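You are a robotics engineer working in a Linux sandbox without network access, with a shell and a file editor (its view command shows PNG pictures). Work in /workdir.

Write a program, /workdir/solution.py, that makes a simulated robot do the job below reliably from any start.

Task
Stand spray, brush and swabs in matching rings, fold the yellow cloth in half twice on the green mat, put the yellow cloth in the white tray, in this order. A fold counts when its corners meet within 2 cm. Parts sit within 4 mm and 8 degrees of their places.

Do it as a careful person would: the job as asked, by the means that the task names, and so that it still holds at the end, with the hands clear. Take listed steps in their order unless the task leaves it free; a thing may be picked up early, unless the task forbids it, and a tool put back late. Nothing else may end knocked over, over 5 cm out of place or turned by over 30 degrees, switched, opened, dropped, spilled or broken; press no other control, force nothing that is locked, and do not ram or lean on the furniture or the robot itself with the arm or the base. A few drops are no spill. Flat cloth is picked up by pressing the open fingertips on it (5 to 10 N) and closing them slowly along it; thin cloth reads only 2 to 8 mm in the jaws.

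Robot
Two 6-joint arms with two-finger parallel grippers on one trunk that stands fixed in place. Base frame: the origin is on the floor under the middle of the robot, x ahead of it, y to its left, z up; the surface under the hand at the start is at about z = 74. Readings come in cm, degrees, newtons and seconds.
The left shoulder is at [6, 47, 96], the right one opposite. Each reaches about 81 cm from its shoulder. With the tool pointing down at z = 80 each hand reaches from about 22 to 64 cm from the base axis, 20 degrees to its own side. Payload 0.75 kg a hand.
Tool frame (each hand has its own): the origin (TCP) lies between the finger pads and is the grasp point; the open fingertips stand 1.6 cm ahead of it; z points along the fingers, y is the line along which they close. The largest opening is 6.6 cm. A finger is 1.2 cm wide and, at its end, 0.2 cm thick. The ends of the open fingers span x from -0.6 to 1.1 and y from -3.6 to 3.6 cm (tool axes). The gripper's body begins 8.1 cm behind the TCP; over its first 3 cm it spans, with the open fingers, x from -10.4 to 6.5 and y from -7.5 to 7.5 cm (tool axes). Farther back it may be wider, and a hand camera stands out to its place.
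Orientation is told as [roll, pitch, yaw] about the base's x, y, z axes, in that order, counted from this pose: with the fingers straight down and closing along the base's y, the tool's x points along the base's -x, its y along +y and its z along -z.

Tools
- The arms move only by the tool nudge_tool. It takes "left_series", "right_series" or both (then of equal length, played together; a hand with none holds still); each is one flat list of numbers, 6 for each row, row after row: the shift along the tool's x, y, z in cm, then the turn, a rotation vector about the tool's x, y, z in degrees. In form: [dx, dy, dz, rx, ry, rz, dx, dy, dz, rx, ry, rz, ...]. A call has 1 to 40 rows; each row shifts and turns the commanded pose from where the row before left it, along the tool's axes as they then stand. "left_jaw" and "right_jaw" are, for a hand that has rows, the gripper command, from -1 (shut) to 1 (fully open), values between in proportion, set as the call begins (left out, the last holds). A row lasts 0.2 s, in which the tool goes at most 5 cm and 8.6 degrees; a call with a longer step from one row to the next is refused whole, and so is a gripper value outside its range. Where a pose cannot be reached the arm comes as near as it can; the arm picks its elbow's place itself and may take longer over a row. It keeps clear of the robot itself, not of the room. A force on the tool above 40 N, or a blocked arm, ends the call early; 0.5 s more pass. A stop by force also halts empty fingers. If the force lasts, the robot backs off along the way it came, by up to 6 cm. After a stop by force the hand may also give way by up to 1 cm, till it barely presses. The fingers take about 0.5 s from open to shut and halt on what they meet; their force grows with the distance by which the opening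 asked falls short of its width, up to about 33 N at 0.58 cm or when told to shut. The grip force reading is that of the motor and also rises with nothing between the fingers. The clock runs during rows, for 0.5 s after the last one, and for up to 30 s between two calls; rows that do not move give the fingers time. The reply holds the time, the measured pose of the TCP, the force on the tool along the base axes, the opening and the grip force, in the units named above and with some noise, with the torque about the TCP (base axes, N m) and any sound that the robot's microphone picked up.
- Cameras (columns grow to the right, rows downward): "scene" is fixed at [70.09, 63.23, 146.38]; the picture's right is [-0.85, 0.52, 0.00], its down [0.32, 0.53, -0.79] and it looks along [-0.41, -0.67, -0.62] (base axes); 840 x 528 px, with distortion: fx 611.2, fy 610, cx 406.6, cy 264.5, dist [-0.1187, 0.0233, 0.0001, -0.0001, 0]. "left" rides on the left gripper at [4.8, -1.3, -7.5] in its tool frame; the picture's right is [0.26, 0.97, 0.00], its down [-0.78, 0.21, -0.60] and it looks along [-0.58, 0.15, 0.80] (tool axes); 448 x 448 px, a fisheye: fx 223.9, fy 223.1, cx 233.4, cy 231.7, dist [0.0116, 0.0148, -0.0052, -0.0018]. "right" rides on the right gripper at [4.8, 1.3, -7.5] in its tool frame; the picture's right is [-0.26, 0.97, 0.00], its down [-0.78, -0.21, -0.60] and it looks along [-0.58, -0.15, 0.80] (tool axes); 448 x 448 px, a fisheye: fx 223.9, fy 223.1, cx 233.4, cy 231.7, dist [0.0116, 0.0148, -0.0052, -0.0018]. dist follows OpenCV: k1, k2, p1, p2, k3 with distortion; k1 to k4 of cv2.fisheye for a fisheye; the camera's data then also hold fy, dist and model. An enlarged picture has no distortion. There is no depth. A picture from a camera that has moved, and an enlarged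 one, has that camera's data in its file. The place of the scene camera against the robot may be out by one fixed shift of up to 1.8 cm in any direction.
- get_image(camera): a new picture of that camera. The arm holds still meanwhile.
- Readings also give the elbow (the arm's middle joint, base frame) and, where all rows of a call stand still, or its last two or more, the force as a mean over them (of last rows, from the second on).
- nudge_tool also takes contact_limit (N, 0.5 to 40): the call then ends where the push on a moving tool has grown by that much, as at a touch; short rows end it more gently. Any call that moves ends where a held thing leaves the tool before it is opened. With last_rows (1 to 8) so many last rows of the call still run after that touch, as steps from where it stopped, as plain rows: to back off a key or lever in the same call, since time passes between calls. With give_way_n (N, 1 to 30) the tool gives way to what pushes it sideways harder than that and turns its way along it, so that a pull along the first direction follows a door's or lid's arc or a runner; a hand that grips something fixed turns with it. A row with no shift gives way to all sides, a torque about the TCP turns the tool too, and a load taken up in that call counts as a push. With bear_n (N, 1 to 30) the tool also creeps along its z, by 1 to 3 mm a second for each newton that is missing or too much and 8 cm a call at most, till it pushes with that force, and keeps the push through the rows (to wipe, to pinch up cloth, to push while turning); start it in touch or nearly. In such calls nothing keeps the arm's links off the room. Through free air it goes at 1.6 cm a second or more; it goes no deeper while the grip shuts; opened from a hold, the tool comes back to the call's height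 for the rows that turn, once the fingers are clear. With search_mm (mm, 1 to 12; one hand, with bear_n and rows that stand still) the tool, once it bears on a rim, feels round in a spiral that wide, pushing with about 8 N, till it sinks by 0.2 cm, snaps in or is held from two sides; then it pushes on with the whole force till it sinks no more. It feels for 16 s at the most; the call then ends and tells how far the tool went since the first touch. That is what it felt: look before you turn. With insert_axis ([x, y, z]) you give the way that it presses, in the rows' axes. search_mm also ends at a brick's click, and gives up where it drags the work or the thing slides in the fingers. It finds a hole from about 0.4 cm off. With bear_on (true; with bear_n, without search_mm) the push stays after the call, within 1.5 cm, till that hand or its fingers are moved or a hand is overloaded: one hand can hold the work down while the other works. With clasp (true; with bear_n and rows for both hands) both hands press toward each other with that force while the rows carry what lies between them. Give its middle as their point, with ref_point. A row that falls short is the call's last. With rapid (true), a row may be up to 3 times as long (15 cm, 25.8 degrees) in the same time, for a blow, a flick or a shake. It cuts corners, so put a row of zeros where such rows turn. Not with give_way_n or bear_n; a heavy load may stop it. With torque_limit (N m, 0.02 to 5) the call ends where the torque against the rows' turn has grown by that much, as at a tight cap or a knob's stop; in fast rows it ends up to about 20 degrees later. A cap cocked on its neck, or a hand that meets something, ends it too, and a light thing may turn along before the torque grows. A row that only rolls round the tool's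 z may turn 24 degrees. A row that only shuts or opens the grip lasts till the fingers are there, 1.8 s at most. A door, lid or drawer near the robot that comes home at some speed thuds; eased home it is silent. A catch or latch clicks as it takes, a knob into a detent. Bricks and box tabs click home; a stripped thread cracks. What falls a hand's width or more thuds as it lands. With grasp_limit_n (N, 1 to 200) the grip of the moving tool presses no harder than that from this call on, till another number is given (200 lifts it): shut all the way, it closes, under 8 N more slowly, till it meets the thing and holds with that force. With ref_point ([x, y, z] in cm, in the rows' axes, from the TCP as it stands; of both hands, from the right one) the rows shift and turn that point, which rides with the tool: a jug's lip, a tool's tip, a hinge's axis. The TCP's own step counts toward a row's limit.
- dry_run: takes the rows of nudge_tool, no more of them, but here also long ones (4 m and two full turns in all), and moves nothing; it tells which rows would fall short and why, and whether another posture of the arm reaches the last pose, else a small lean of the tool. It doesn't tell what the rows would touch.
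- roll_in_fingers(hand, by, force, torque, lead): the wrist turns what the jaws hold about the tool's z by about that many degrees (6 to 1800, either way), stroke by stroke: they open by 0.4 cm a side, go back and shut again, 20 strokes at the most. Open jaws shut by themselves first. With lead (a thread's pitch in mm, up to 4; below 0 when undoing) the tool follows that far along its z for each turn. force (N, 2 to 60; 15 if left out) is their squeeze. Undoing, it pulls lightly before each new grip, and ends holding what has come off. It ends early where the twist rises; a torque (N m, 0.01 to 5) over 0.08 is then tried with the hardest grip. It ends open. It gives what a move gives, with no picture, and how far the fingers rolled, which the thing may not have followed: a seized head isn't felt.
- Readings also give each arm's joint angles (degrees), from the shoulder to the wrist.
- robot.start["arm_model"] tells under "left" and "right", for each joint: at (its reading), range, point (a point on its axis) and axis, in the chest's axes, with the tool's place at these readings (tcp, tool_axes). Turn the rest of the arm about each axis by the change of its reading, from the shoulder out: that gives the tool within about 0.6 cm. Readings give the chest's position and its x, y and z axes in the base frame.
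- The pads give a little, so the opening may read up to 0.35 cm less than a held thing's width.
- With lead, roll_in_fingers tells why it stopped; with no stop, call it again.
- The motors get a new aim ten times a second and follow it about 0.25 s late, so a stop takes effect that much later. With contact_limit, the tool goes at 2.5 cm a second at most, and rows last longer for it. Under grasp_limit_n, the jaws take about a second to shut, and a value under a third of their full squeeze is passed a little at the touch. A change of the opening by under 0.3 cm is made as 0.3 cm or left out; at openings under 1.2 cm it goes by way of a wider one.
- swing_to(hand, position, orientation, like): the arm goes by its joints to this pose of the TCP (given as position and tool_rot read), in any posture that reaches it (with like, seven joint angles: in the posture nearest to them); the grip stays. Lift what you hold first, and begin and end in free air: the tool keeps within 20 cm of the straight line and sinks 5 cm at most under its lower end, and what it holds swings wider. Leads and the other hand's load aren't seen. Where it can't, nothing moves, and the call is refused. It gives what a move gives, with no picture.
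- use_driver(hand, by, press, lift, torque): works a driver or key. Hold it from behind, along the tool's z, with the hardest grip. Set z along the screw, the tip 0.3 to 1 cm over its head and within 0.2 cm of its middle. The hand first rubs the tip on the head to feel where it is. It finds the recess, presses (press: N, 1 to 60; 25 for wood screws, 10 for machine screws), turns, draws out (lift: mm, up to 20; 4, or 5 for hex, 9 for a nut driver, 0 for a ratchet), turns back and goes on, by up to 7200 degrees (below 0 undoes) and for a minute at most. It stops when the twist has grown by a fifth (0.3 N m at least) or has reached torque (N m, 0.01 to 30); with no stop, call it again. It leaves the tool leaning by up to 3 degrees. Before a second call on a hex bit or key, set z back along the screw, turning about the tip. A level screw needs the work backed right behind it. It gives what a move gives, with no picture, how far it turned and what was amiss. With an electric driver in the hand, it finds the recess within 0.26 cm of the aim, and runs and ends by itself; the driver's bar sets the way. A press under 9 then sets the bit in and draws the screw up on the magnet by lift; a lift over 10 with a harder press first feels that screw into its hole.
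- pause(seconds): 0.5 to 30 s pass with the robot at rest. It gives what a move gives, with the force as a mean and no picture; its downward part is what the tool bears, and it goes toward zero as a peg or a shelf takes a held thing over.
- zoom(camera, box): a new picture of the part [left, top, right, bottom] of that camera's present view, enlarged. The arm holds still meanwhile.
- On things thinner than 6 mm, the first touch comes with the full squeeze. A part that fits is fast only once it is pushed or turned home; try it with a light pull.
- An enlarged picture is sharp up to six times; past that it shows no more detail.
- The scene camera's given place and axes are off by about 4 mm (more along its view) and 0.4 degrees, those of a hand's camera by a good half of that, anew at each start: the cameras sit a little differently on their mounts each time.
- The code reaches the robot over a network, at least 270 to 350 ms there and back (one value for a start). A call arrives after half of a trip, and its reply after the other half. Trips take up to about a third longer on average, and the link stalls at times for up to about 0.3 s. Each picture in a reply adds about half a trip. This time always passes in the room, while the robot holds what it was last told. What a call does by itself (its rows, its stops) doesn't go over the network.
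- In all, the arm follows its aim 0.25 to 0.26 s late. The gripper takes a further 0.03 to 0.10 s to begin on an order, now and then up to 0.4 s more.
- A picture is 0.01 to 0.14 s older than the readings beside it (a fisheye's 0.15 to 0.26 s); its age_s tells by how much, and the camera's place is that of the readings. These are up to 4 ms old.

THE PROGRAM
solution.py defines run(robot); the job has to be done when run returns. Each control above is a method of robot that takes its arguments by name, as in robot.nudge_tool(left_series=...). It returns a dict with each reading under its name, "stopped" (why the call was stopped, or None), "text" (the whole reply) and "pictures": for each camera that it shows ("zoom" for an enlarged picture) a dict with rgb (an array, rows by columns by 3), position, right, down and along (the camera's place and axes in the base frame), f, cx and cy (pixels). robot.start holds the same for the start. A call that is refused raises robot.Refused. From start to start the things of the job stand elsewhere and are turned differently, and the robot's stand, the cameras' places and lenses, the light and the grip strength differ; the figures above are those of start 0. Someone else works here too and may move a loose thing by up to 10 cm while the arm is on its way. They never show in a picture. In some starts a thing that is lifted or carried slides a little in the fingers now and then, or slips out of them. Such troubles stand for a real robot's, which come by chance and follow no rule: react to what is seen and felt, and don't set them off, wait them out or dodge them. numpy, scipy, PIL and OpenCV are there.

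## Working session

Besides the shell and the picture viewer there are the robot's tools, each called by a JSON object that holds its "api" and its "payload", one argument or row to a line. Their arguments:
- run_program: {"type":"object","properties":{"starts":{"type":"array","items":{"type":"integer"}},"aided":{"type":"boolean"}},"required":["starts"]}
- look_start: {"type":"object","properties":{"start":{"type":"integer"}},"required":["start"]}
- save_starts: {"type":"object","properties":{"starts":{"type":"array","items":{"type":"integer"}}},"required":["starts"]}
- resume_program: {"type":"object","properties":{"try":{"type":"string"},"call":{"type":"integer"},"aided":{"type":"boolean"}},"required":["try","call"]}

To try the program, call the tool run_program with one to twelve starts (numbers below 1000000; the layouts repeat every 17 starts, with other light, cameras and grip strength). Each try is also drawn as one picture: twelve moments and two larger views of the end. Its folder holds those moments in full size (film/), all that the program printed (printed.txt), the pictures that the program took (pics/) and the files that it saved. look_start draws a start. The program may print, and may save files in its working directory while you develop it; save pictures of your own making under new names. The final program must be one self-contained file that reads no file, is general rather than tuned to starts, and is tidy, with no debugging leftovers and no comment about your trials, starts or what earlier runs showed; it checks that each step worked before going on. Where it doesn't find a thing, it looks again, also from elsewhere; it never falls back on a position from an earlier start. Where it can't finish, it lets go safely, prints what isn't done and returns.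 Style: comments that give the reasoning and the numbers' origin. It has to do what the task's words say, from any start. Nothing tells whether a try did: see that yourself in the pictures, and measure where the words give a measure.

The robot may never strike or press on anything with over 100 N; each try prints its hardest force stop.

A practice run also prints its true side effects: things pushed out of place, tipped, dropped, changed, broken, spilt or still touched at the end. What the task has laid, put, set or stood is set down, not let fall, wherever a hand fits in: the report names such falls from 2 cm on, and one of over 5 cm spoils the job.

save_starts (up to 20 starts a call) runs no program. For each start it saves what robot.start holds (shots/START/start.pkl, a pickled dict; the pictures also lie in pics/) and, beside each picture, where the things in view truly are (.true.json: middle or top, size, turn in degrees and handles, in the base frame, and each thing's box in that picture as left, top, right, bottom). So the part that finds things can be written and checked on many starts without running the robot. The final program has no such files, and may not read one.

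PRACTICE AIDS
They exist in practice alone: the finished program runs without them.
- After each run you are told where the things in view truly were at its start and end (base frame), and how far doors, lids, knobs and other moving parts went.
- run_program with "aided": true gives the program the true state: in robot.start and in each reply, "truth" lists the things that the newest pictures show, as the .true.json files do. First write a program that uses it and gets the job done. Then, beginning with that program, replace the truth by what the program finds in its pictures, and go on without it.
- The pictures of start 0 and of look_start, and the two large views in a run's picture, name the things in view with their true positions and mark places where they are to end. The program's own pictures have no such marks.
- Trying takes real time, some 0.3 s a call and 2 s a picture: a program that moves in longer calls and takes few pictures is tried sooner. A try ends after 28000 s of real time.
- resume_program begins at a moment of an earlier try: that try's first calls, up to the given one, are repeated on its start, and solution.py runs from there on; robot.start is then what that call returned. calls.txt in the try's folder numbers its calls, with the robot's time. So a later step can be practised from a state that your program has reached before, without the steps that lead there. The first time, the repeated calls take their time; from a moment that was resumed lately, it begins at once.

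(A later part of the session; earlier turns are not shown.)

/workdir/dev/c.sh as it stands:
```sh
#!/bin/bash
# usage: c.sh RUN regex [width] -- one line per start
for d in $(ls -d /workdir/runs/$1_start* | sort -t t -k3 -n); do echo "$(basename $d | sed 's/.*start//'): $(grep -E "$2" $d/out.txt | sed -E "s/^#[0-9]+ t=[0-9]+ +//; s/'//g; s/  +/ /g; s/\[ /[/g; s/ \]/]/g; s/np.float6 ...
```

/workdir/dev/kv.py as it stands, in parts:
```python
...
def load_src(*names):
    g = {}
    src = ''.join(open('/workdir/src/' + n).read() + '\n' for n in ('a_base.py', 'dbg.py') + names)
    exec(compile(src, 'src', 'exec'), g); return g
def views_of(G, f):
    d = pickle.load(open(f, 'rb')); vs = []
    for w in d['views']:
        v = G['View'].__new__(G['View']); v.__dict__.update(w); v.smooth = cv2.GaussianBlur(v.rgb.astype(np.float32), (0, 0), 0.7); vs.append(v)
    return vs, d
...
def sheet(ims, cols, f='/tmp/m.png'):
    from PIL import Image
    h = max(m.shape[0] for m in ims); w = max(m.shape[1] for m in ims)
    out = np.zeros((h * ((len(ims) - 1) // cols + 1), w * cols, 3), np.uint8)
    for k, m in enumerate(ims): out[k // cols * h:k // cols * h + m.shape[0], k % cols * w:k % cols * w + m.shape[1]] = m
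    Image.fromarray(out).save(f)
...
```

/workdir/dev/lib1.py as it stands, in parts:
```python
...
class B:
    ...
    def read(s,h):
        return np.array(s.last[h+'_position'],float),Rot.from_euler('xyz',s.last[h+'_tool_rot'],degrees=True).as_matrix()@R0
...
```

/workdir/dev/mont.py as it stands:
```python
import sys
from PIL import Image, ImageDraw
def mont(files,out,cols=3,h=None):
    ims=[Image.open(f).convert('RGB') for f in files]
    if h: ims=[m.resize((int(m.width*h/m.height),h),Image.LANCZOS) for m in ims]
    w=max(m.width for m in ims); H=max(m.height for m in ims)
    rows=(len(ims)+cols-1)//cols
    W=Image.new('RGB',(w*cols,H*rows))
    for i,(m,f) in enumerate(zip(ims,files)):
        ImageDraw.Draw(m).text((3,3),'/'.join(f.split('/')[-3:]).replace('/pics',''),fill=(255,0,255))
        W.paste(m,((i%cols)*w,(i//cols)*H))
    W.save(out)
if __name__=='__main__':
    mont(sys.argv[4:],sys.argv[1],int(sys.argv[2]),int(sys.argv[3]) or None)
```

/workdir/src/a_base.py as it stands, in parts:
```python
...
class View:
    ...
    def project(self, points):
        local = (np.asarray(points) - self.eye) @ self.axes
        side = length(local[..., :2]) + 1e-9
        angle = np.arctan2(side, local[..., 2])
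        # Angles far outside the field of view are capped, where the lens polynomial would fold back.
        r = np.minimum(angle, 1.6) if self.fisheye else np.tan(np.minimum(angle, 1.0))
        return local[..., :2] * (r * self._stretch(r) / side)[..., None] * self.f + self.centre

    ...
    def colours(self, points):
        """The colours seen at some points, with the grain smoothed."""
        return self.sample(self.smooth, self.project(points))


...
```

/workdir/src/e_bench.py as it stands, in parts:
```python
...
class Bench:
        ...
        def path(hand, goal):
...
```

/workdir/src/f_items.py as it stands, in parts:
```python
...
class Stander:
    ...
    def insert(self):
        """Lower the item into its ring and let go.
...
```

View /tmp/m.png

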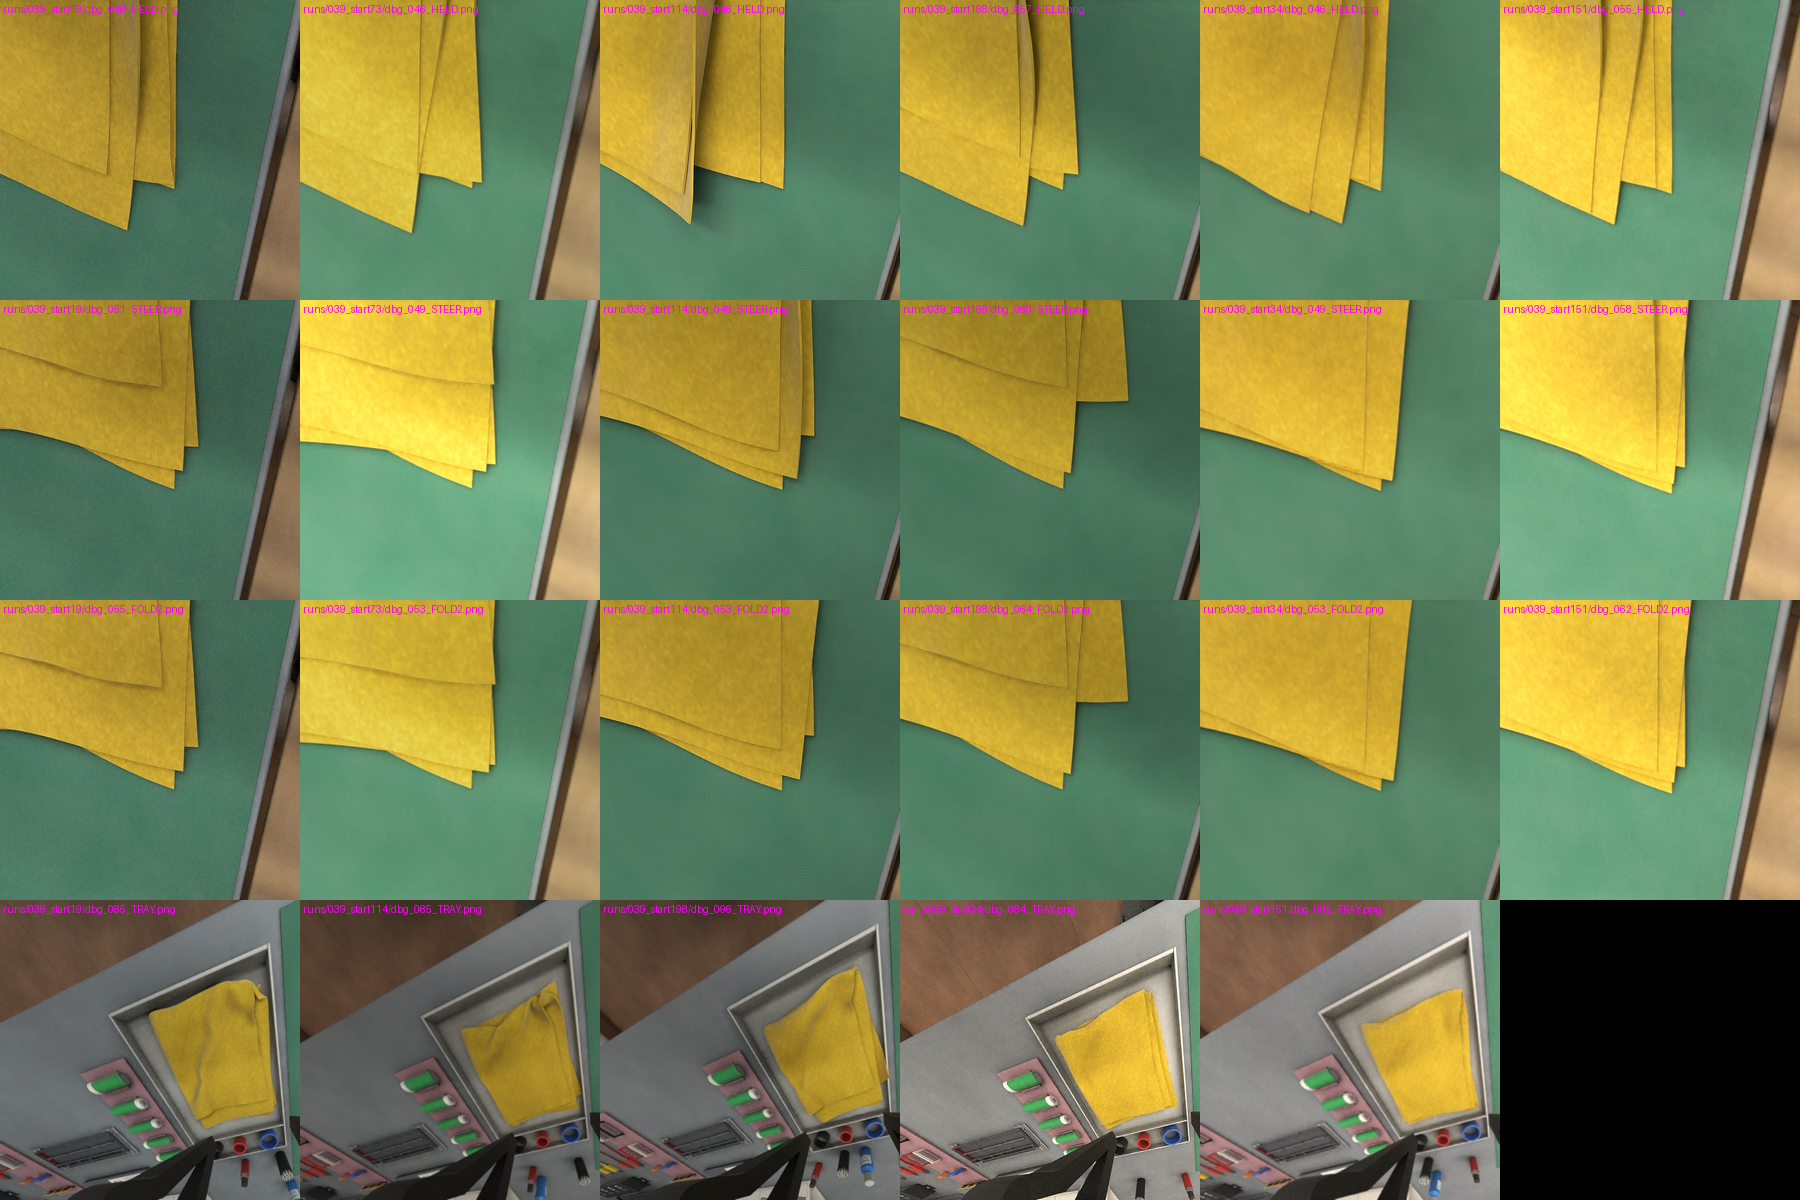

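```bash
cd /workdir; dev/c.sh 038 ' V |LAID1|PINCHED|HELD|steer|STEER|FOLD2|Trouble' 130 "s/ top .*//; s/ c0 .*//; s/ z .* max/ max/" | grep -E "LRl|RLl \(45"; dev/c.sh 037 ' V |LAID1|PINCHED|HELD|steer|STEER|FOLD2|Trouble' 130 "s/ top .*//; s/ c0 .*//; s/ z .* max/ max/" | cut -c1-400; echo; grep -h -E "FOLD2|TRAY|carry" runs/028_start*/out.txt | sed -E "s/^#[0-9]+ t=[0-9]+ +//; s/V .*carry/carry/" | cut -c1-150 | head -40; dev/c.sh 034 ' V |FOLD2|gripped|laid|TRAY' 100 "s/ top .*//; s/ c0 .*//; s/ z .* max/ max/" | cut -c1-330 | head -12
```

```text
2: V RLl (45, 3.6)|LAID1 L [-.3 -.7] R [.1 -.6]| if not t.holds: raise Trouble(EMPTY)|<run_path>.Trouble: EMPTY|
18: V LRl (45, 3.6)|LAID1 L [0 -.6] R [0 -.6]|PINCHED 0 .29 d 3.8|HELD a [.3 -.1 .2] b [0 -.1 .8] max 1.0|FOLD2 a [.3 0 .1] b [0 -.1 .8] max .9|
55: V RLl (45, 2.6)|LAID1 L [-.3 -.6] R [.1 -.4]|PINCHED 30 .17 d 2.2|HELD a [-.6 -4.2 -5.7] b [-.3 1.3 1.4] max 5.9|steer [3.2 -1.5 3 -1.5]|STEER a [-.6 -.3 -1.7] b [-.3 -.3 0] max 1.8|steer [.7 -0 .5 -0]|STEER a [-.6 .2 -1.2] b [-.3 -.3 -.1] max 1.4|FOLD2 a [-.6 .2 -1.2] b [-.3 -.4 -.1] max 1.4|
74: V LRl (45, 2.6)|LAID1 L [-.3 -.5] R [.7 -.4]|PINCHED -12 .23 d 2.7|HELD a [.5 -1.1 -1.1] b [.7 1.3 2.7] max 2.9|steer [-.3 -1.6 -.3 -1.6]|STEER a [.7 .3 .5] b [.3 -.6 .8] max 1.4|FOLD2 a [.7 .3 .5] b [.3 -.6 .8] max 1.4|
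124: V LRl (0, 3.0)|LAID1 L [.2 -.7] R [.1 -.8]|PINCHED 0 .24 d 2.5|HELD a [.8 2.3 -.8] b [0 -1.2 -1.9] max 5.5|steer [1.2 1.5 1.5 1.5]|STEER a [.8 3.4 3.7] b [0 0 -1] max 4.2|steer [-2.6 .5 -3 .2]|STEER a [.8 1.7 -.4] b [0 -.1 -.5] max 3.8|FOLD2 a [.8 3 2.8] b [0 .2 -.5] max 3.0|
181: V LRl (22, 3.2)|LAID1 L [.5 -1.1] R [.1 -1.2]|PINCHED 0 .3 d 3.2|HELD a [1.1 2.2 2.2] b [.1 -1.4 -1.7] max 3.4|steer [-.1 1.6 -.1 1.4]|STEER a [1.1 2.1 2] b [.1 -1 -.9] max 2.3|steer [-.5 1 -.3 1.2]|STEER a [1.1 1.9 1.8] b [.1 -.6 -.5] max 2.0|FOLD2 a [1.1 1.9 1.8] b [.1 -.5 -.4] max 2.0|
0: V end 2.5 45|LAID1 L [.1 -1.1] R [-0 -1]|PINCHED 0 .27 d 3.0|HELD x [-.5 -2.3 -1.9] y [-.7 .4 -1.2] max 2.4|FOLD2 x [-.5 .4 1] y [-.7 .6 -1] max 1.7|
18: V spine 2.5 45|LAID1 L [0 -.6] R [.1 -.6]|PINCHED -40 .17 d 1.9|HELD x [.1 6.7 3.7] y [-.7 -25.8 -28.5] max 28.7|FOLD2 x [.1 6.7 3.4] y [-.7 -26 -28.8] max 29.0|
36: V diag 2.5 45|LAID1 L [-.3 -.6] R [.1 -.5]|PINCHED 0 .22 d 3.6|HELD x [0 .8 1.2] y [-1.1 -1.6 -3.7] max 3.9|FOLD2 x [0 .8 1.3] y [-1.1 -1.6 -3.7] max 3.9|
54: V end 5 45|LAID1 L [-.1 -.7] R [.3 -.5]|PINCHED 0 .87 d 3.1|HELD x [-.2 -.9 -1.3] y [-.8 -9.2 -8.6] max 9.2|FOLD2 x [-.2 .1 -.6] y [-.8 -7.7 -7.3] max 7.8|
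72: V spine 5 45|LAID1 L [-.2 -.9] R [-.1 -.7]| if not t.holds: raise Trouble(EMPTY)|<run_path>.Trouble: EMPTY|
91: V diag 5 45|LAID1 L [.2 -.8] R [.5 -.7]|PINCHED 0 .28 d 3.5|HELD x [.2 2.2 2] y [-.8 -1.9 -3.9] max 4.4|FOLD2 x [.2 2.3 2] y [-.8 -1.9 -3.9] max 4.4|

carry': 'drag'}
FOLD2 c [39.3, 3.4, 74.8] top 76.5 c0 [32.6 11.8 74.3] 3-0 [-2.8 -2.5  0. ] 2-1 [-11.8  12.    0.1] 0-1 [-11.3  11.2  -0.2] max 16.8
TRAY c [39.3, -24.3, 74.9] top 77.4 c0 [ 32.7 -15.4  74.5] 3-0 [-2.6 -2.6  0. ] 2-1 [-14.    9.3   0.1] 0-1 [-11.3  11.3  -0.2] max 16.8
carry': 'hang'}
FOLD2 c [36.1, 2.0, 74.7] top 76.5 c0 [27.9  9.7 74.5] 3-0 [ 0.6 -0.2 -0.2] 2-1 [ 0.5 -0.2  0.1] 0-1 [ 0.4  1.4 -0.2] max 1.6
TRAY c [38.5, -25.2, 75.3] top 77.7 c0 [ 30.3 -17.2  74.6] 3-0 [ 2.2 -0.9 -0.1] 2-1 [-0.3 -0.7  0. ] 0-1 [-1.   1.5 -0.2] max 2.4
carry': 'hang'}
FOLD2 c [38.9, 1.7, 74.6] top 77.2 c0 [30.9  9.4 74.5] 3-0 [ 0.7 -0.3 -0.2] 2-1 [ 0.4 -1.4  0.8] 0-1 [-1.1 -1.8  0.2] max 2.1
TRAY c [39.5, -29.2, 75.6] top 78.3 c0 [ 32.3 -23.   74.5] 3-0 [2. 0. 0.] 2-1 [-2.4 -3.2  0.4] 0-1 [-1.8 -2.9  0. ] max 4.0
carry': 'drag'}
FOLD2 c [38.6, -0.1, 75.3] top 78.8 c0 [27.3  3.3 74.3] 3-0 [4.2 6.  0.1] 2-1 [12.9 -7.5  0.6] 0-1 [-4.2  3.  -0.4] max 21.0
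TRAY c [39.2, -23.6, 75.3] top 78.3 c0 [ 29.2 -18.5  75.9] 3-0 [4.3 3.8 1.2] 2-1 [ 10.4 -18.3  -2.7] 0-1 [-3.7 -4.5 -2.4] max 21.2
carry': 'drag'}
FOLD2 c [40.1, 2.3, 74.7] top 77.7 c0 [31.8  9.7 74.5] 3-0 [ 0.7 -0.4 -0.2] 2-1 [ 10.  -13.3   0.5] 0-1 [-0.2 -1.9  0. ] max 16.6
TRAY c [38.1, -24.0, 74.9] top 77.5 c0 [ 30.7 -16.1  74.7] 3-0 [ 0.7 -0.8 -0.2] 2-1 [-1.7 -3.1 -1. ] 0-1 [-0.2 -1.2 -1.9] max 3.7
carry': 'hang'}
FOLD2 c [39.0, 2.2, 74.9] top 78.3 c0 [30.2 10.1 74.5] 3-0 [ 1.6  1.5 -0.2] 2-1 [ 11.9 -16.4   2.4] 0-1 [-1.9 -1.6 -1.1] max 20.7
TRAY c [39.1, -26.4, 76.0] top 79.9 c0 [ 30.7 -21.4  74.5] 3-0 [2.4 1.4 0. ] 2-1 [ 15.7 -11.5   2.6] 0-1 [-0.2 -1.6 -0.7] max 19.6
carry': 'hang'}
FOLD2 c [38.6, 2.0, 74.7] top 76.9 c0 [30.5  9.7 74.5] 3-0 [ 0.7  0.1 -0.2] 2-1 [ 0.4 -1.3  0.2] 0-1 [-0.8 -0.9 -0.3] max 1.4
TRAY c [39.5, -24.7, 75.5] top 78.1 c0 [ 35.2 -17.8  74.5] 3-0 [1.8 1.3 0. ] 2-1 [-1.1 -2.1 -0.6] 0-1 [ 1.4 -2.1 -2.1] max 4.7
carry': 'drag'}
FOLD2 c [36.9, 1.3, 74.7] top 76.6 c0 [29.2  9.6 74.5] 3-0 [ 0.3 -0.9 -0.2] 2-1 [ 0.7 -0.2  0.1] 0-1 [-0.2  0.2 -0.2] max 1.0
TRAY c [38.3, -35.4, 74.8] top 76.5 c0 [ 29.9 -27.7  74.7] 3-0 [ 0.8 -0.2 -0.2] 2-1 [ 0.4 -0.2  0.2] 0-1 [ 0.2  1.  -0.1] max 1.3
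carry': 'hang'}
FOLD2 c [37.6, 1.8, 74.7] top 77.9 c0 [28.5  9.6 74.5] 3-0 [ 1.2  0.1 -0.2] 2-1 [ 0.4 -1.3  0.1] 0-1 [-2.5 -0.9 -0.2] max 2.9
TRAY c [39.0, -20.2, 75.9] top 79.3 c0 [38.5 -5.9 74.4] 3-0 [ -5.1 -10.9   0.1] 2-1 [ -9.8 -10.3   1.4] 0-1 [-3.5  0.9 -0.3] max 14.3
carry': 'hang'}
FOLD2 c [36.4, 0.7, 74.8] top 77.4 c0 [27.1  7.8 74.4] 3-0 [ 2.6  0.9 -0.1] 2-1 [ 1.4 -1.5  0.8] 0-1 [-1.3 -1.2 -0.2] max 2.9
TRAY c [39.8, -29.6, 76.1] top 79.8 c0 [ 38.5 -14.6  74.3] 3-0 [ -2.3 -12.5   0.7] 2-1 [ -7.7 -14.6   0. ] 0-1 [-1.7  0.9 -0.3] max 16.6
carry': 'drag'}
FOLD2 c [36.8, -0.2, 74.8] top 77.3 c0 [27.6  6.9 74.3] 3-0 [2.1 0.9 0. ] 2-1 [ 1.2 -4.2 -0.1] 0-1 [-0.7 -0.6 -0.9] max 4.6
TRAY c [39.2, -25.4, 74.9] top 77.0 c0 [ 30.1 -17.2  74.5] 3-0 [ 2.3 -1.6  0. ] 2-1 [ 1.2 -1.6 -0.2] 0-1 [-0.7  0.1 -0.7] max 2.8
carry': 'drag'}
FOLD2 c [38.0, 2.3, 74.8] top 77.4 c0 [26.7  9.4 74.3] 3-0 [4.5 0.9 0. ] 2-1 [  9.6 -13.6   2.1] 0-1 [-2.3 -1.  -0.2] max 17.5
TRAY c [39.5, -24.4, 75.1] top 77.6 c0 [ 29.2 -16.7  75.1] 3-0 [ 4.1  0.3 -0.6] 2-1 [ 0.8 -5.5  0. ] 0-1 [-2.1 -0.6  0.3] max 5.7
1: V {both: 0, skew: 0, force: 8, d: 4.0, over: -1.0, iron: (0, 1), T: (20, 2.2, 4), HT: 7, LR: 0, back|FOLD2 x [.7 2.7 2.5] y [1 .8 .7] max 2.9|gripped x [.9 3.1 2.8] y [.9 .6 .5] max 3.1|laid x [.1 2.1 1.7] y [.8 .2 .2] max 2.1|TRAY x [.1 2.1 1.7] y [.8 .2 .2] max 2.1|
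21: V {both: 1, skew: -5, force: 8, d: 4.0, over: -1.0, iron: (2.5, 1), T: (20, 2.2, 4), HT: 7, LR: -20,|FOLD2 x [1.9 .1 -.9] y [.6 1.6 -.1] max 3.0|gripped x [2.2 1.1 -0] y [.3 1.3 -.2] max 2.3|laid x [1.2 .2 -.3] y [.5 1.7 .1] max 1.7|TRAY x [1.2 .2 -.1] y [.4 1.6 .1] max 1.6|
39: V {both: 0, skew: -9, force: 8, d: 4.0, over: -1.0, iron: (0, 6), T: (20, 2.2, 4), HT: 7, LR: 0, bac|FOLD2 x [-.5 -2.1 -2.6] y [.1 -2.5 -.5] max 3.6|gripped x [-.3 -1.9 -2] y [.1 -2.5 -.3] max 3.3|laid x [-.2 -3.2 -2.7] y [.2 -1.8 .5] max 3.7|TRAY x [-.2 -2.9 -2.7] y [.1 -2 .5] max 3.6|
57: V {both: 1, skew: 0, force: 8, d: 4.0, over: -1.0, iron: (2.5, 6), T: (20, 2.2, 4), HT: 7, LR: -20, |FOLD2 x [1.2 1.4 .7] y [.6 .8 .6] max 2.3|gripped x [1.5 1.9 .9] y [.3 .4 .6] max 2.1|laid x [1.4 1 0] y [.3 .5 .8] max 2.3|TRAY x [1.5 1.4 .6] y [.3 .5 .8] max 2.0|
75: V {both: 0, skew: -5, force: 8, d: 4.0, over: -1.0, iron: (0, 1), T: (30, 1.6, 4), HT: 7, LR: 0, bac|FOLD2 x [-.5 -.7 -2.3] y [.6 -2.9 0] max 3.9|gripped x [-0 -.3 -.9] y [.4 -2.9 -.1] max 3.9|laid x [-.2 -.6 -1.5] y [.4 -2.8 .2] max 3.7|TRAY x [-.2 -.6 -1.6] y [.4 -2.8 .2] max 3.7|
93: V {both: 1, skew: -9, force: 8, d: 4.0, over: -1.0, iron: (2.5, 1), T: (30, 1.6, 4), HT: 7, LR: -20,|FOLD2 x [1.9 2.1 -0] y [1.1 .5 .2] max 2.8|gripped x [2.1 1.6 .2] y [1 .5 .2] max 2.6|laid x [1.6 1 -.4] y [.8 .5 .5] max 2.5|TRAY x [1.5 1 -.4] y [.8 .6 .5] max 2.4|
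111: V {both: 0, skew: 0, force: 8, d: 4.0, over: -1.0, iron: (0, 6), T: (30, 1.6, 4), HT: 7, LR: 0, back|FOLD2 x [1.5 2.7 1.5] y [.8 1.8 1.4] max 3.3|gripped x [1.5 3.2 2.1] y [.7 1.1 1.1] max 3.4|laid x [1 2.9 2.1] y [.5 .8 .8] max 3.0|TRAY x [1.2 2.9 2.5] y [.5 .8 .8] max 3.0|
129: V {both: 1, skew: -5, force: 8, d: 4.0, over: -1.0, iron: (2.5, 6), T: (30, 1.6, 4), HT: 7, LR: -20,|FOLD2 x [.9 2.2 1.6] y [.2 .3 -.2] max 2.4|gripped x [1.1 3 2.7] y [.3 .1 -.3] max 3.1|laid x [1 3 2.5] y [.2 .2 -.1] max 3.0|TRAY x [1.6 3.3 3.3] y [.1 .2 -.1] max 3.5|
147: V {both: 0, skew: -9, force: 8, d: 4.0, over: -1.0, iron: (0, 1), T: (40, 1.3, 4), HT: 7, LR: 0, bac|FOLD2 x [.3 2 1.7] y [1.8 1.3 1.3] max 2.6|gripped x [.5 2.3 1.8] y [1.8 1.1 .9] max 2.8|laid x [.5 2.4 1.9] y [1.7 1.2 .9] max 2.9|TRAY x [.5 2.4 1.9] y [1.7 1.2 .9] max 2.9|
165: V {both: 1, skew: 0, force: 8, d: 4.0, over: -1.0, iron: (2.5, 1), T: (40, 1.3, 4), HT: 7, LR: -20, |FOLD2 x [-.5 0 -8.8] y [.9 -2.5 -1.6] max 9.0|gripped x [-.1 0 -8.8] y [.6 -2.2 -1.8] max 9.1|laid x [0 .2 -9.3] y [.7 -2.2 -2.3] max 9.8|TRAY x [0 .2 -9.3] y [.7 -2.1 -2.3] max 9.8|
185: V {both: 0, skew: -5, force: 8, d: 4.0, over: -1.0, iron: (0, 6), T: (40, 1.3, 4), HT: 7, LR: 0, bac|FOLD2 x [-.4 .1 -6.1] y [.4 -1.7 -.5] max 6.4|gripped x [-0 .2 -6.4] y [.2 -1.8 -.3] max 6.9|laid x [-.1 -.4 -7] y [.3 -1.8 .1] max 7.0|TRAY x [.2 -.1 -6.6] y [.3 -1.8 .2] max 6.9|
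203: V {both: 1, skew: -9, force: 8, d: 4.0, over: -1.0, iron: (2.5, 6), T: (40, 1.3, 4), HT: 7, LR: -20,|FOLD2 x [.2 .6 -.7] y [1.7 1.7 .8] max 2.3|gripped x [.3 1.6 1.1] y [1.8 1.7 .9] max 2.7|laid x [.3 2.3 1.9] y [1.6 1.6 1.2] max 3.0|TRAY x [.4 2.5 2.1] y [1.6 1.6 1.4] max 3.1|
```

```bash
cd /workdir; dev/c.sh 034 'TRAY|dragged|DRAG |c3 moved' 100 "s/ top .*//; s/ c0 .*//; s/ z .* max/ max/" | cut -c1-330 | head -12; grep -h -A8 "c = CORNERS(rig, False); spot" runs/034_start1/solution.py | cut -c1-260 | head -5;  dev/c.sh 039 'touch|swept|Trouble' 100 "s/touch//" | cut -c1-420 | head -12
```

```text
1: TRAY x [.1 2.1 1.7] y [.8 .2 .2] max 2.1|dragged 2.0872708179238053|DRAG x [1 2.1 2.2] y [.7 .4 .4] max 3.2|c3 moved [.1 .1]|
21: TRAY x [1.2 .2 -.1] y [.4 1.6 .1] max 1.6|dragged 2.080271466435856|DRAG x [1.3 .3 .5] y [.4 1.6 -.1] max 1.7|c3 moved [0 .1]|
39: TRAY x [-.2 -2.9 -2.7] y [.1 -2 .5] max 3.6|dragged 1.9826178761419044|DRAG x [0 -1.7 -1.8] y [0 -1.7 1] max 2.7|c3 moved [0 0]|
57: TRAY x [1.5 1.4 .6] y [.3 .5 .8] max 2.0|dragged 1.8194979454334694|DRAG x [2.2 2.1 1.7] y [.2 1.4 2.3] max 2.9|c3 moved [0 0]|
75: TRAY x [-.2 -.6 -1.6] y [.4 -2.8 .2] max 3.7|dragged 2.158064674784405|DRAG x [-.2 .1 -.7] y [.4 -3 .1] max 3.8|c3 moved [0 .1]|
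93: TRAY x [1.5 1 -.4] y [.8 .6 .5] max 2.4|dragged 1.8613338138034967|DRAG x [1.6 1.4 .7] y [.8 .5 .5] max 2.0|c3 moved [.1 .2]|
111: TRAY x [1.2 2.9 2.5] y [.5 .8 .8] max 3.0|dragged 2.031056521786853|DRAG x [1.6 2.7 3.3] y [.5 .9 .8] max 4.5|c3 moved [.1 .2]|
129: TRAY x [1.6 3.3 3.3] y [.1 .2 -.1] max 3.5|dragged 2.007190651480431|DRAG x [1.6 3.2 3.4] y [-0 .2 -.1] max 3.5|c3 moved [0 .2]|
147: TRAY x [.5 2.4 1.9] y [1.7 1.2 .9] max 2.9|dragged 1.913651579699572|DRAG x [.5 2.6 2.6] y [1.7 1.2 1] max 3.0|c3 moved [0 .2]|
165: TRAY x [0 .2 -9.3] y [.7 -2.1 -2.3] max 9.8|dragged 2.095609042245858|DRAG x [0 .3 -9.3] y [.7 -2.1 -2.2] max 9.7|c3 moved [0 0]|
185: TRAY x [.2 -.1 -6.6] y [.3 -1.8 .2] max 6.9|dragged 2.1366137402592087|DRAG x [.2 -.1 -6.6] y [.3 -1.7 .2] max 6.9|c3 moved [0 0]|
203: TRAY x [.4 2.5 2.1] y [1.6 1.6 1.4] max 3.1|dragged 1.8513615235530638|DRAG x [.6 2.8 2.9] y [1.6 1.6 1.4] max 3.3|c3 moved [.1 .2]|
        c = CORNERS(rig, False); spot = c[2] + u * V['drag'][0] + heading(tray.yaw) * V['drag'][1]
        t = Touch(R, at_height(spot - heading(tray.yaw) * 1.5, TRAY_FLOOR + 0.7), heading(tray.yaw), -90); self.hover([t], 3.0); self.press([t], 3.0, V['drag'][2]); p = t.point
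        rig.push({R: -u * 2.5}, 6, **bearing_down([t], V['drag'][2])); P('  dragged', (t.point - p) @ -u); t.spot = t.point; self.lift([t], 3); STACK(rig, 'DRAG', -u); P('  c3 moved', (CORNERS(rig, False)[3] - c[3])[:2])

V = dict(both=VAR % 2, skew=(0, -5, -9)[VAR % 3], force=8, d=4.0, over=-1.0, iron=((0, 1), (2.5, 1), (0, 6), (2.5, 6))[VAR % 4],
6:  L 0 [-.01 -.04 -.16] [-3.5, 2.2, 12.4]| R 0 [-.18 .18 -.21] [-7.1, -6.1, 10.8]| R 0 [.15 .05 -0] [-2.4, -2.2, 10.3]|swept (0.4, .5, .7, .1) [.23]| R 0 [.32 .25 -.24] [-7.1, -8.5, 5.3]|swept (0.1, .2, -.3) [.77]|
19:  L 0 [-.06 -.03 -.25] [-6.6, 5.7, 12.6]| R 0 [-.15 .16 -.18] [-7.5, -5.7, 11.4]| R 0 [.1 .08 .02] [-1.8, -4.3, 8.8]|swept (0.3, .0, .1, -.1, .1) [.26]| R 0 [.13 .13 -.37] [-3.6, -5.0, 6.1]|swept (0.2, .1, -.1) [.32]|
34:  L 0 [-.12 -.11 -.05] [-3.0, 1.0, 10.4]| R 0 [.09 .05 -.2] [-6.4, -6.6, 12.2]| R 0 [.04 .01 .26] [-3.5, -5.3, 9.1]|swept (0.3, .1, .3, -.1) [.23]| R 0 [-.06 .3 .01] [-4.4, -8.2, 7.3]|swept (0.0, .1, -.1, -.5) [.35]|
55:  L 0 [0 .09 .26] [-3.7, 2.4, 8.1]| R 0 [.39 .24 .3] [-3.0, -3.7, 9.5]| R 0 [.09 .06 .1] [-.9, -3.2, 6.3]|swept (0.3, .1, -.1, -.0, -.2) [.23]| R 0 [.08 .3 .18] [-3.6, -7.5, 5.3]|swept (0.1, .0, .1, -.2) [.63]|
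73:  L 0 [-.27 -.14 -.04] [-8.0, 7.9, 10.2]| R 0 [-.17 -.25 -.21] [-9.3, -5.4, 9.9]| R 0 [.32 .11 .13] [-.9, .6, 7.7]|swept (0.3, -.1, .2, -.4) [.26]| raise Trouble("the folded cloth could not be gripped")|<run_path>.Trouble: the folded cloth could not be gripped|
94:  L 0 [.07 -.02 -.27] [-1.6, 1.1, 11.4]| R 0 [-.02 .04 .1] [-7.0, -8.5, 11.8]| R 0 [.08 -.05 .04] [-2.7, -5.1, 9.7]|swept (0.3, .2, -.1, -.1, -.3) [.27]| R 0 [.03 .26 .52] [-4.5, -7.0, 4.9]|swept (0.1, .1, -.1) [.31]|
114:  L 0 [.04 .04 .12] [-6.4, 5.3, 9.5]| R 0 [.1 -.01 -.27] [-10.5, -8.0, 10.0]| R 0 [.02 -.13 .23] [-5.1, -5.7, 8.8]|swept (0.2, -.0, .1, -.2) [.18]| R 0 [.08 .09 .1] [-4.1, -8.0, 4.8]|swept (-.1, .1, -.0, -.3) [.86]|
132:  L 0 [.12 .03 -.28] [-4.1, 2.2, 13.8]| R 0 [-0 .34 -.29] [-4.0, -4.8, 13.1]| R 0 [.01 -.16 -.08] [-2.2, -4.1, 10.1]|swept (0.3, .0, .0, -.2, -.1) [.24]| R 0 [.12 .1 -.06] [-7.4, -8.4, 5.0]|swept (0.1, .2, .1, -.5) [.38]|
151:  L 0 [.08 .05 -.3] [-6.1, 5.0, 11.1]| R 0 [.05 .12 .16] [-1.7, -3.1, 11.2]| R -8 [.28 .19 .21] [-1.8, -4.5, 9.2]|swept (0.2, -.1, -.1, -.1) [.22]| R 0 [.13 .23 .33] [-3.5, -5.4, 6.8]|swept (0.2, -.1, -.2) [.35]|
154:  es, sheet = self.take_by_the_middle()| raise Trouble("the cloth could not be picked up")|<run_path>.Trouble: the cloth could not be picked up|
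178:  L 0 [-.02 .05 -.06] [-6.3, 4.6, 10.3]| R 0 [.21 .19 -.32] [-2.7, -3.8, 12.6]| R 0 [.06 -.04 -.06] [-2.9, -4.3, 10.1]|swept (0.3, .1, -.1, -.2) [.25]| R 0 [.31 .12 -.23] [-3.6, -5.9, 6.3]|swept (0.1, .1, .1, -.2) [.68]|
198:  L 0 [-.15 -.16 .07] [-6.2, 5.3, 10.2]| R 0 [-.01 .07 -.23] [-6.1, -6.7, 11.0]| R 0 [.01 .06 -.18] [-.1, 1.4, 7.8]|swept (0.4, .5, -.4, -.3, -.2) [.24]| R 0 [.17 .23 .64] [-5.6, -9.0, 5.1]|swept (0.0, .3, .1, -.4) [.75]|
```

```bash
cd /workdir; grep -B3 -A3 "text:" runs/039_start6/out.txt | cut -c1-220; grep -E "SEE|rim|bottom|stance" runs/039_start73/out.txt runs/039_start198/out.txt runs/039_start151/out.txt runs/039_start132/out.txt | cut -c1-150; python3 dev/mont.py /tmp/m.png 4 448 runs/039_start154/pics/011_left.png runs/039_start154/pics/01[2-4]_left.png  $(ls runs/039_start73/dbg_*map.png | tail -1) 2>&1 | tail -1; ls runs/039_start154/pics | head -30
```

```text
#35 t=65 locate right [ 0.46 -0.22  0.04] [-0.53 -1.15 -2.23] 154
#35 t=65   rim [-0.16  0.04]
#37 t=70   touch right 0 [ 0.15  0.05 -0.  ] [-2.4, -2.2, 10.3]
#40 t=74    text: stopped in row 1 (right hand): the force on the tool passed its limit at 40 N (the readings are from after the stop); the commanded pose is now the measured one ['stops so far: 1, the hardest at 40 N', 
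#41 t=76    text: None ['stops so far: 1, the hardest at 40 N']
#42 t=77    text: None ['stops so far: 1, the hardest at 40 N']
#42 t=77   swept (0.4, 0.5, 0.7, 0.1) [0.23]
#43 t=78    text: None ['stops so far: 1, the hardest at 40 N']
#43 t=78 PINCHED 0 0.23 d 2.7
#44 t=84    text: None ['stops so far: 1, the hardest at 40 N']
#45 t=89    text: None ['stops so far: 1, the hardest at 40 N']
#47 t=89 HELD a [-1.  -2.6 -4.4] b [-0.2  2.5  2.1] z [0.  0.2] max 4.9 c0 [44.8 21.  74.3]
#47 t=89   top [-3.7  2.3] true [-2.6  2.5] [-4.4  2.1] 0.23
#48 t=93    text: None ['stops so far: 1, the hardest at 40 N']
#48 t=93   steer [ 1.7 -2.6  1.6 -2.3]
#50 t=93 STEER a [-0.4  0.8 -0.8] b [-0.9  0.2 -0.1] z [0.3 0.4] max 1.6 c0 [44.8 21.  74.3]
#51 t=95    text: None ['stops so far: 1, the hardest at 40 N']
#52 t=98    text: None ['stops so far: 1, the hardest at 40 N']
#54 t=98 FOLD2 a [-0.4  0.7 -0.8] b [-0.9  0.2 -0.1] z [0.2 0.4] max 1.6 c0 [44.8 21.  74.3]
#55 t=101    text: None ['stops so far: 1, the hardest at 40 N']
#56 t=106    text: None ['stops so far: 1, the hardest at 40 N']
#57 t=106 locate right [0.   0.1  0.08] [ 0.75 -0.89  1.15] 74
#58 t=106 tray False [ 51.26 -25.39  74.67] 4.0 0.35 ([41.8, -25.0, 75.7], 0)
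#58 t=106 tray marks 25 25 154 0.8931896085979839
#58 t=106 tray True [ 52.09 -25.42  74.51] 0.4 0.82 ([41.8, -25.0, 75.7], 0)
#59 t=111    text: None ['stops so far: 1, the hardest at 40 N']
#60 t=111 locate left [0.11 0.18 0.03] [-0.23 -0.69 -0.13] 271
#61 t=111 locate right [-0.37  0.08 -0.02] [0.03 2.22 1.08] 205
#62 t=111 SEE 4 [17.  17.4] [37.46 13.61] 0.0
#63 t=114    text: None ['stops so far: 1, the hardest at 40 N']
#64 t=118    text: None ['stops so far: 1, the hardest at 40 N']
#65 t=118 locate right [ 0.33 -0.16  0.22] [-0.29 -2.08 -1.21] 156
#65 t=118   rim [ 0. -0.]
#66 t=121    text: None ['stops so far: 1, the hardest at 40 N']
#67 t=123    text: None ['stops so far: 1, the hardest at 40 N']
#67 t=123   touch right 0 [ 0.32  0.25 -0.24] [-7.1, -8.5, 5.3]
#68 t=125    text: None ['stops so far: 1, the hardest at 40 N']
#69 t=126    text: None ['stops so far: 1, the hardest at 40 N']
#70 t=127    text: None ['stops so far: 1, the hardest at 40 N']
#71 t=128    text: None ['stops so far: 1, the hardest at 40 N']
#71 t=128   swept (0.1, 0.2, -0.3) [0.77]
#72 t=130    text: None ['stops so far: 1, the hardest at 40 N']
#73 t=130    text: None ['stops so far: 1, the hardest at 40 N']
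#73 t=130 PINCHED 0 0.29 d 1.9
#74 t=130 GRIPPED a [-0.4  0.4 -1. ] b [-0.9  0.3  0.1] z [0.3 0.4] max 1.4 c0 [44.8 21.  74.3]
#75 t=140    text: None ['stops so far: 1, the hardest at 40 N']
#76 t=141    text: None ['stops so far: 1, the hardest at 40 N']
#77 t=141 DRAWN a [-0.1  0.1 -0.7] b [-0.9  0.5  0.3] z [0.8 0.1] max 1.6 c0 [ 45.8 -15.1  75.7]
#78 t=145    text: None ['stops so far: 1, the hardest at 40 N']
#79 t=146    text: None ['stops so far: 1, the hardest at 40 N']
#80 t=148    text: None ['stops so far: 1, the hardest at 40 N']
#81 t=148 TRAY a [-0.4  0.3 -0.9] b [-0.9  0.4  0.4] z [0.2 0.4] max 1.5 c0 [ 45.6 -16.4  74.5]
#81 t=148 well [-1.19  1.01] top 77.3 tray moved [-0.19  0.49]
#82 t=151    text: None ['stops so far: 1, the hardest at 40 N']
runs/039_start73/out.txt:#12 t=11 SEE 1 [33.11 32.69] [47.98 -2.7 ] 9.6
runs/039_start73/out.txt:#12 t=11   stance left 1.3 28.6 0
runs/039_start73/out.txt:#12 t=11   stance right 1.3 5.8 0
runs/039_start73/out.txt:#15 t=18   stance left 1.3 28.3 0
runs/039_start73/out.txt:#15 t=18   stance right 1.3 5.7 0
runs/039_start73/out.txt:#30 t=58 SEE 2 [17.51 33.3 ] [37.58 -1.2 ] -0.4
runs/039_start73/out.txt:#33 t=61   bottom [45.12 15.3  74.6 ] [-0.28  0.6 ] [0.12 0.1 ]
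runs/039_start73/out.txt:#35 t=66   rim [-0.09 -0.  ]
runs/039_start73/out.txt:#62 t=115 SEE 4 [17.89 16.84] [37.18  7.4 ] 6.7
runs/039_start73/out.txt:#65 t=122   rim None
runs/039_start73/out.txt:#73 t=133 SEE 4 [17.89 16.83] [37.23  7.4 ] 6.7
runs/039_start73/out.txt:#76 t=140   rim None
runs/039_start73/out.txt:#84 t=150 SEE 4 [17.89 16.85] [37.18  7.45] 6.7
runs/039_start73/out.txt:#87 t=157   rim None
runs/039_start73/out.txt:#95 t=167 SEE 4 [17.97 16.82] [37.13  7.45] 6.1
runs/039_start73/out.txt:#98 t=174   rim None
runs/039_start198/out.txt:#12 t=14 SEE 1 [33.93 32.94] [44.49  7.15] 6.8
runs/039_start198/out.txt:#12 t=14   stance left 1.3 29.5 0
runs/039_start198/out.txt:#12 t=14   stance right 1.3 6.4 0
runs/039_start198/out.txt:#15 t=21   stance left 1.3 29.4 0
runs/039_start198/out.txt:#15 t=21   stance right 1.3 6.3 0
runs/039_start198/out.txt:#31 t=62 SEE 2 [17.44 33.01] [37.54  5.15] -0.9
runs/039_start198/out.txt:#34 t=66   bottom [44.93 21.57 74.6 ] [-0.37  0.27] [-0.07 -0.33]
runs/039_start198/out.txt:#36 t=71   rim None
runs/039_start198/out.txt:#40 t=76 SEE 2 [17.28 33.02] [37.49  5.15] -0.9
runs/039_start198/out.txt:#43 t=80   bottom [44.88 21.57 74.6 ] [-0.42  0.27] [-0.12 -0.33]
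runs/039_start198/out.txt:#45 t=84   rim [-0.19  0.06]
runs/039_start198/out.txt:#73 t=138 SEE 4 [17.14 17.66] [36.54 13.3 ] 1.9
runs/039_start198/out.txt:#76 t=146   rim [-0.01  0.24]
runs/039_start151/out.txt:#21 t=23 SEE 1 [33.07 32.65] [45.47  0.47] 0.7
runs/039_start151/out.txt:#21 t=23   stance left 1.3 31.5 0
runs/039_start151/out.txt:#21 t=23   stance right 1.3 7.9 0
runs/039_start151/out.txt:#24 t=30   stance left 1.3 31.6 0
runs/039_start151/out.txt:#24 t=30   stance right 1.3 7.8 0
runs/039_start151/out.txt:#39 t=73 SEE 2 [16.74 33.54] [37.22 -1.73] -1.3
runs/039_start151/out.txt:#42 t=76   bottom [45.31 15.06 74.6 ] [-0.19 -0.14] [-0.19  0.56]
runs/039_start151/out.txt:#44 t=81   rim [-0.49  0.19]
runs/039_start151/out.txt:#71 t=125 SEE 4 [16.4 16.8] [37.17  7.02] 0.0
runs/039_start151/out.txt:#74 t=132   rim [0.   0.43]
runs/039_start132/out.txt:#18 t=21 SEE 1 [33.44 32.79] [45.13  5.86] 4.1
runs/039_start132/out.txt:#18 t=21   stance left 1.3 27.1 0
runs/039_start132/out.txt:#18 t=21   stance right 1.3 5.4 0
runs/039_start132/out.txt:#21 t=28   stance left 1.3 27.1 0
runs/039_start132/out.txt:#21 t=28   stance right 1.3 5.4 0
runs/039_start132/out.txt:#37 t=68 SEE 2 [16.72 33.53] [37.78  4.71] 0.4
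runs/039_start132/out.txt:#40 t=72   bottom [45.48 21.73 74.6 ] [-0.12 -0.07] [-0.12  0.73]
runs/039_start132/out.txt:#42 t=77   rim [-0.33  0.27]
runs/039_start132/out.txt:#70 t=124 SEE 4 [16.4  17.21] [37.93 13.31] 4.6
runs/039_start132/out.txt:#73 t=131   rim [-0.02  0.3 ]
FileNotFoundError: [Errno 2] No such file or directory: 'runs/039_start154/pics/011_left.png'
000_left.json
000_left.png
000_right.json
000_right.png
000_scene.json
000_scene.png
001_scene.json
001_scene.png
003_left.json
003_left.png
004_right.json
004_right.png
005_scene.json
005_scene.png
007_right.json
007_right.png
008_scene.json
008_scene.png
010_left.json
010_left.png
011_right.json
011_right.png
013_scene.json
013_scene.png
016_left.json
016_left.png
017_right.json
017_right.png
020_left.json
020_left.png
```

```bash
cd /workdir; cat > /tmp/a.py <<'E'
import sys; sys.path.insert(0,'dev')
from kv import *
G=load_src('b_rig.py','c_mat.py','d_solids.py','e_bench.py','g_cloth.py')
ims=[]
for f in [sorted(glob.glob('runs/039_start154/keep*unseen*'))[0]]+sorted(glob.glob('runs/039_start73/keep*hover_right*'))[:2]+sorted(glob.glob('runs/039_start198/keep*hover_right*'))[:1]:
    vs,d=views_of(G,f); v=vs[0]; m=v.rgb.copy(); m[v.blocked>0]//=2
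    p,n=G['cloth_border'](v,74.4)
    for u in v.project(p): cv2.circle(m,(int(u[0]),int(u[1])),1,(255,0,0),-1)
    for u in v.project(np.array(d['truth']['own_corners'])): cv2.circle(m,(int(u[0]),int(u[1])),4,(0,0,255),1)
    ims.append(m)
sheet(ims,4)
E
python3 /tmp/a.py
```

```text
(no output)
```

View /tmp/m.png

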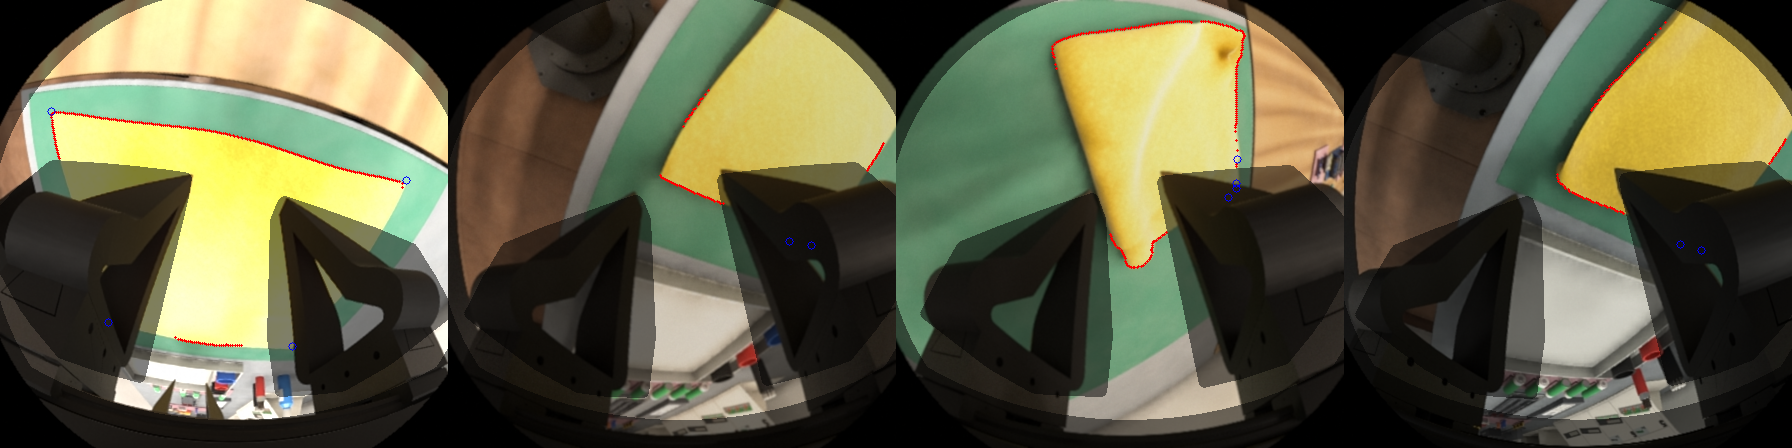

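```bash
cd /workdir; cat > /tmp/top.py <<'E'
def yellowness(view, points):
    red, _, blue = np.moveaxis(view.colours(points), -1, 0)
    return (red - blue) / (red + blue + 20)

def top_edge(view, corner, out, toward, dbg=None):
    offsets, runs, slopes = np.arange(-5, 2.5, 0.05), np.linspace(-1.3, 1.3, 27), np.linspace(-0.3, 0.3, 21)
    back = 3.3
    points = (corner + (runs - back)[:, None, None] * toward + (offsets + slopes[:, None, None] * runs[:, None])[..., None] * out)
    light = np.log(view.colours(points)[..., :2].sum(-1) + 20)
    fall = np.median(light[..., 4:-4] - light[..., 8:] - np.maximum(light[..., :-8] - light[..., 4:-4], 0), axis=1)
    sharp = fall.max(0)
    if dbg is not None: dbg.append(sharp)
    found = np.flatnonzero(sharp > TH)
    if not len(found): return None
    k = found[0] + np.argmax(sharp[found[0]:found[0] + 4])
    return offsets[8 + k] - 0.05 + slopes[np.argmax(fall[:, k])] * back * 0.6
E
cat > /tmp/a.py <<'E'
import sys; sys.path.insert(0,'dev')
from kv import *
G=load_src('b_rig.py','c_mat.py','d_solids.py','e_bench.py','g_cloth.py'); exec(open('/tmp/top.py').read(),G); G['TH']=0.025
A=np.array([0,1.,0]);B=np.array([1.,0,0]); rows=[]
for r in runs('039'):
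    fb=sorted(glob.glob(r+'/keep*bottom*'))
    if not fb: continue
    vs,d=views_of(G,fb[-1]); c=np.array(d['truth']['own_corners']); bot=G['corner_in'](vs[1],np.r_[c[0][:2],74.6],(B,A),1.5)
    off=bot-np.maximum(c[0],c[3])
    for tag in ('bottom','FOLD2'):
        vs,d=views_of(G,sorted(glob.glob(r+f'/keep*{tag}*'))[-1]); v=vs[-1]; dbg=[]
        ea=G['top_edge'](v,bot,A,B,dbg); eb=G['top_edge'](v,bot,B,A,dbg)
        if tag=='FOLD2':
            l=[x for x in open(r+'/out.txt') if 'FOLD2' in x][0]; n=[float(x) for x in re.findall(r'-?\d+\.\d*',l.split('FOLD2')[1])]; t=c[0]+A*n[2]+B*n[5]
        else: t=c[3]
        t=t+off-bot
        k=[int((x+5)/.05)-8 for x in (t[1],t[0])]
        print(r[-8:],tag,np.round([ea,eb],1),'true',np.round([t[1],t[0]],1),'noise',[round(float(s[:max(kk-12,1)].max()),3) for s,kk in zip(dbg,k)],'peak',[round(float(s[max(kk-10,0):kk+10].max()),3) for s,kk in zip(dbg,k)])
E
python3 /tmp/a.py
```

```text
9_start6 bottom [-1.1  0. ] true [-0.9 -0.1] noise [0.022, 0.015] peak [0.509, 0.738]
9_start6 FOLD2 [-2.1 -0.2] true [-0.8 -0.1] noise [0.147, 0.014] peak [0.562, 0.71]
_start19 bottom [-0.9  0.5] true [ 0.  -0.3] noise [0.05, 0.016] peak [0.588, 0.029]
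_start19 FOLD2 [ 0.3 -3.8] true [-1. -4.] noise [0.017, 0.018] peak [0.023, 0.138]
_start34 bottom [-0.9  0. ] true [-0.7 -0.1] noise [0.019, 0.012] peak [0.64, 0.741]
_start34 FOLD2 [-2.7 -0.6] true [-0.9 -0.7] noise [0.088, 0.015] peak [0.014, 0.198]
_start55 bottom [-0.9 -0.1] true [-0.7 -0.2] noise [0.022, 0.016] peak [0.711, 0.779]
_start55 FOLD2 [-2.3 -0.5] true [-1.1 -0.7] noise [0.025, 0.017] peak [0.189, 0.22]
_start73 bottom [-0.5 -0.4] true [ 0.  -0.4] noise [0.069, 0.012] peak [0.815, 0.026]
_start73 FOLD2 [ 0.2 -4. ] true [ 0.3 -4.5] noise [0.015, 0.01] peak [0.705, 0.01]
_start94 bottom [-1.   0.2] true [-0.7  0. ] noise [0.022, 0.012] peak [0.659, 0.691]
_start94 FOLD2 [-1.4 -0. ] true [-1.3 -0.3] noise [0.019, 0.015] peak [0.129, 0.82]
start114 bottom [-1.3  0.1] true [-1.2  0. ] noise [0.026, 0.017] peak [0.148, 0.743]
start114 FOLD2 [-0.3 -1.7] true [-0.1 -1.9] noise [0.022, 0.011] peak [0.103, 0.122]
start132 bottom [-1.2  0.2] true [-0.8  0. ] noise [0.016, 0.011] peak [0.601, 0.62]
start132 FOLD2 [-2.2 -0. ] true [-1.9 -0.3] noise [0.021, 0.012] peak [0.146, 0.673]
start151 bottom [-1.   0.1] true [-0.7  0. ] noise [0.023, 0.011] peak [0.63, 0.673]
start151 FOLD2 [-2.1 -0.7] true [-0.7 -0.8] noise [0.042, 0.011] peak [0.06, 0.049]
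start178 bottom [-1.2 -0.1] true [-0.9 -0.2] noise [0.034, 0.017] peak [0.25, 0.746]
start178 FOLD2 [-2.4 -4.8] true [-1.3 -0.7] noise [0.022, 0.027] peak [0.079, 0.092]
start198 bottom [-0.7  0.5] true [ 0.  -0.3] noise [0.293, 0.013] peak [0.767, 0.035]
start198 FOLD2 [-0.4 -3.9] true [-0.7 -4.2] noise [0.021, 0.003] peak [0.982, 0.111]
```

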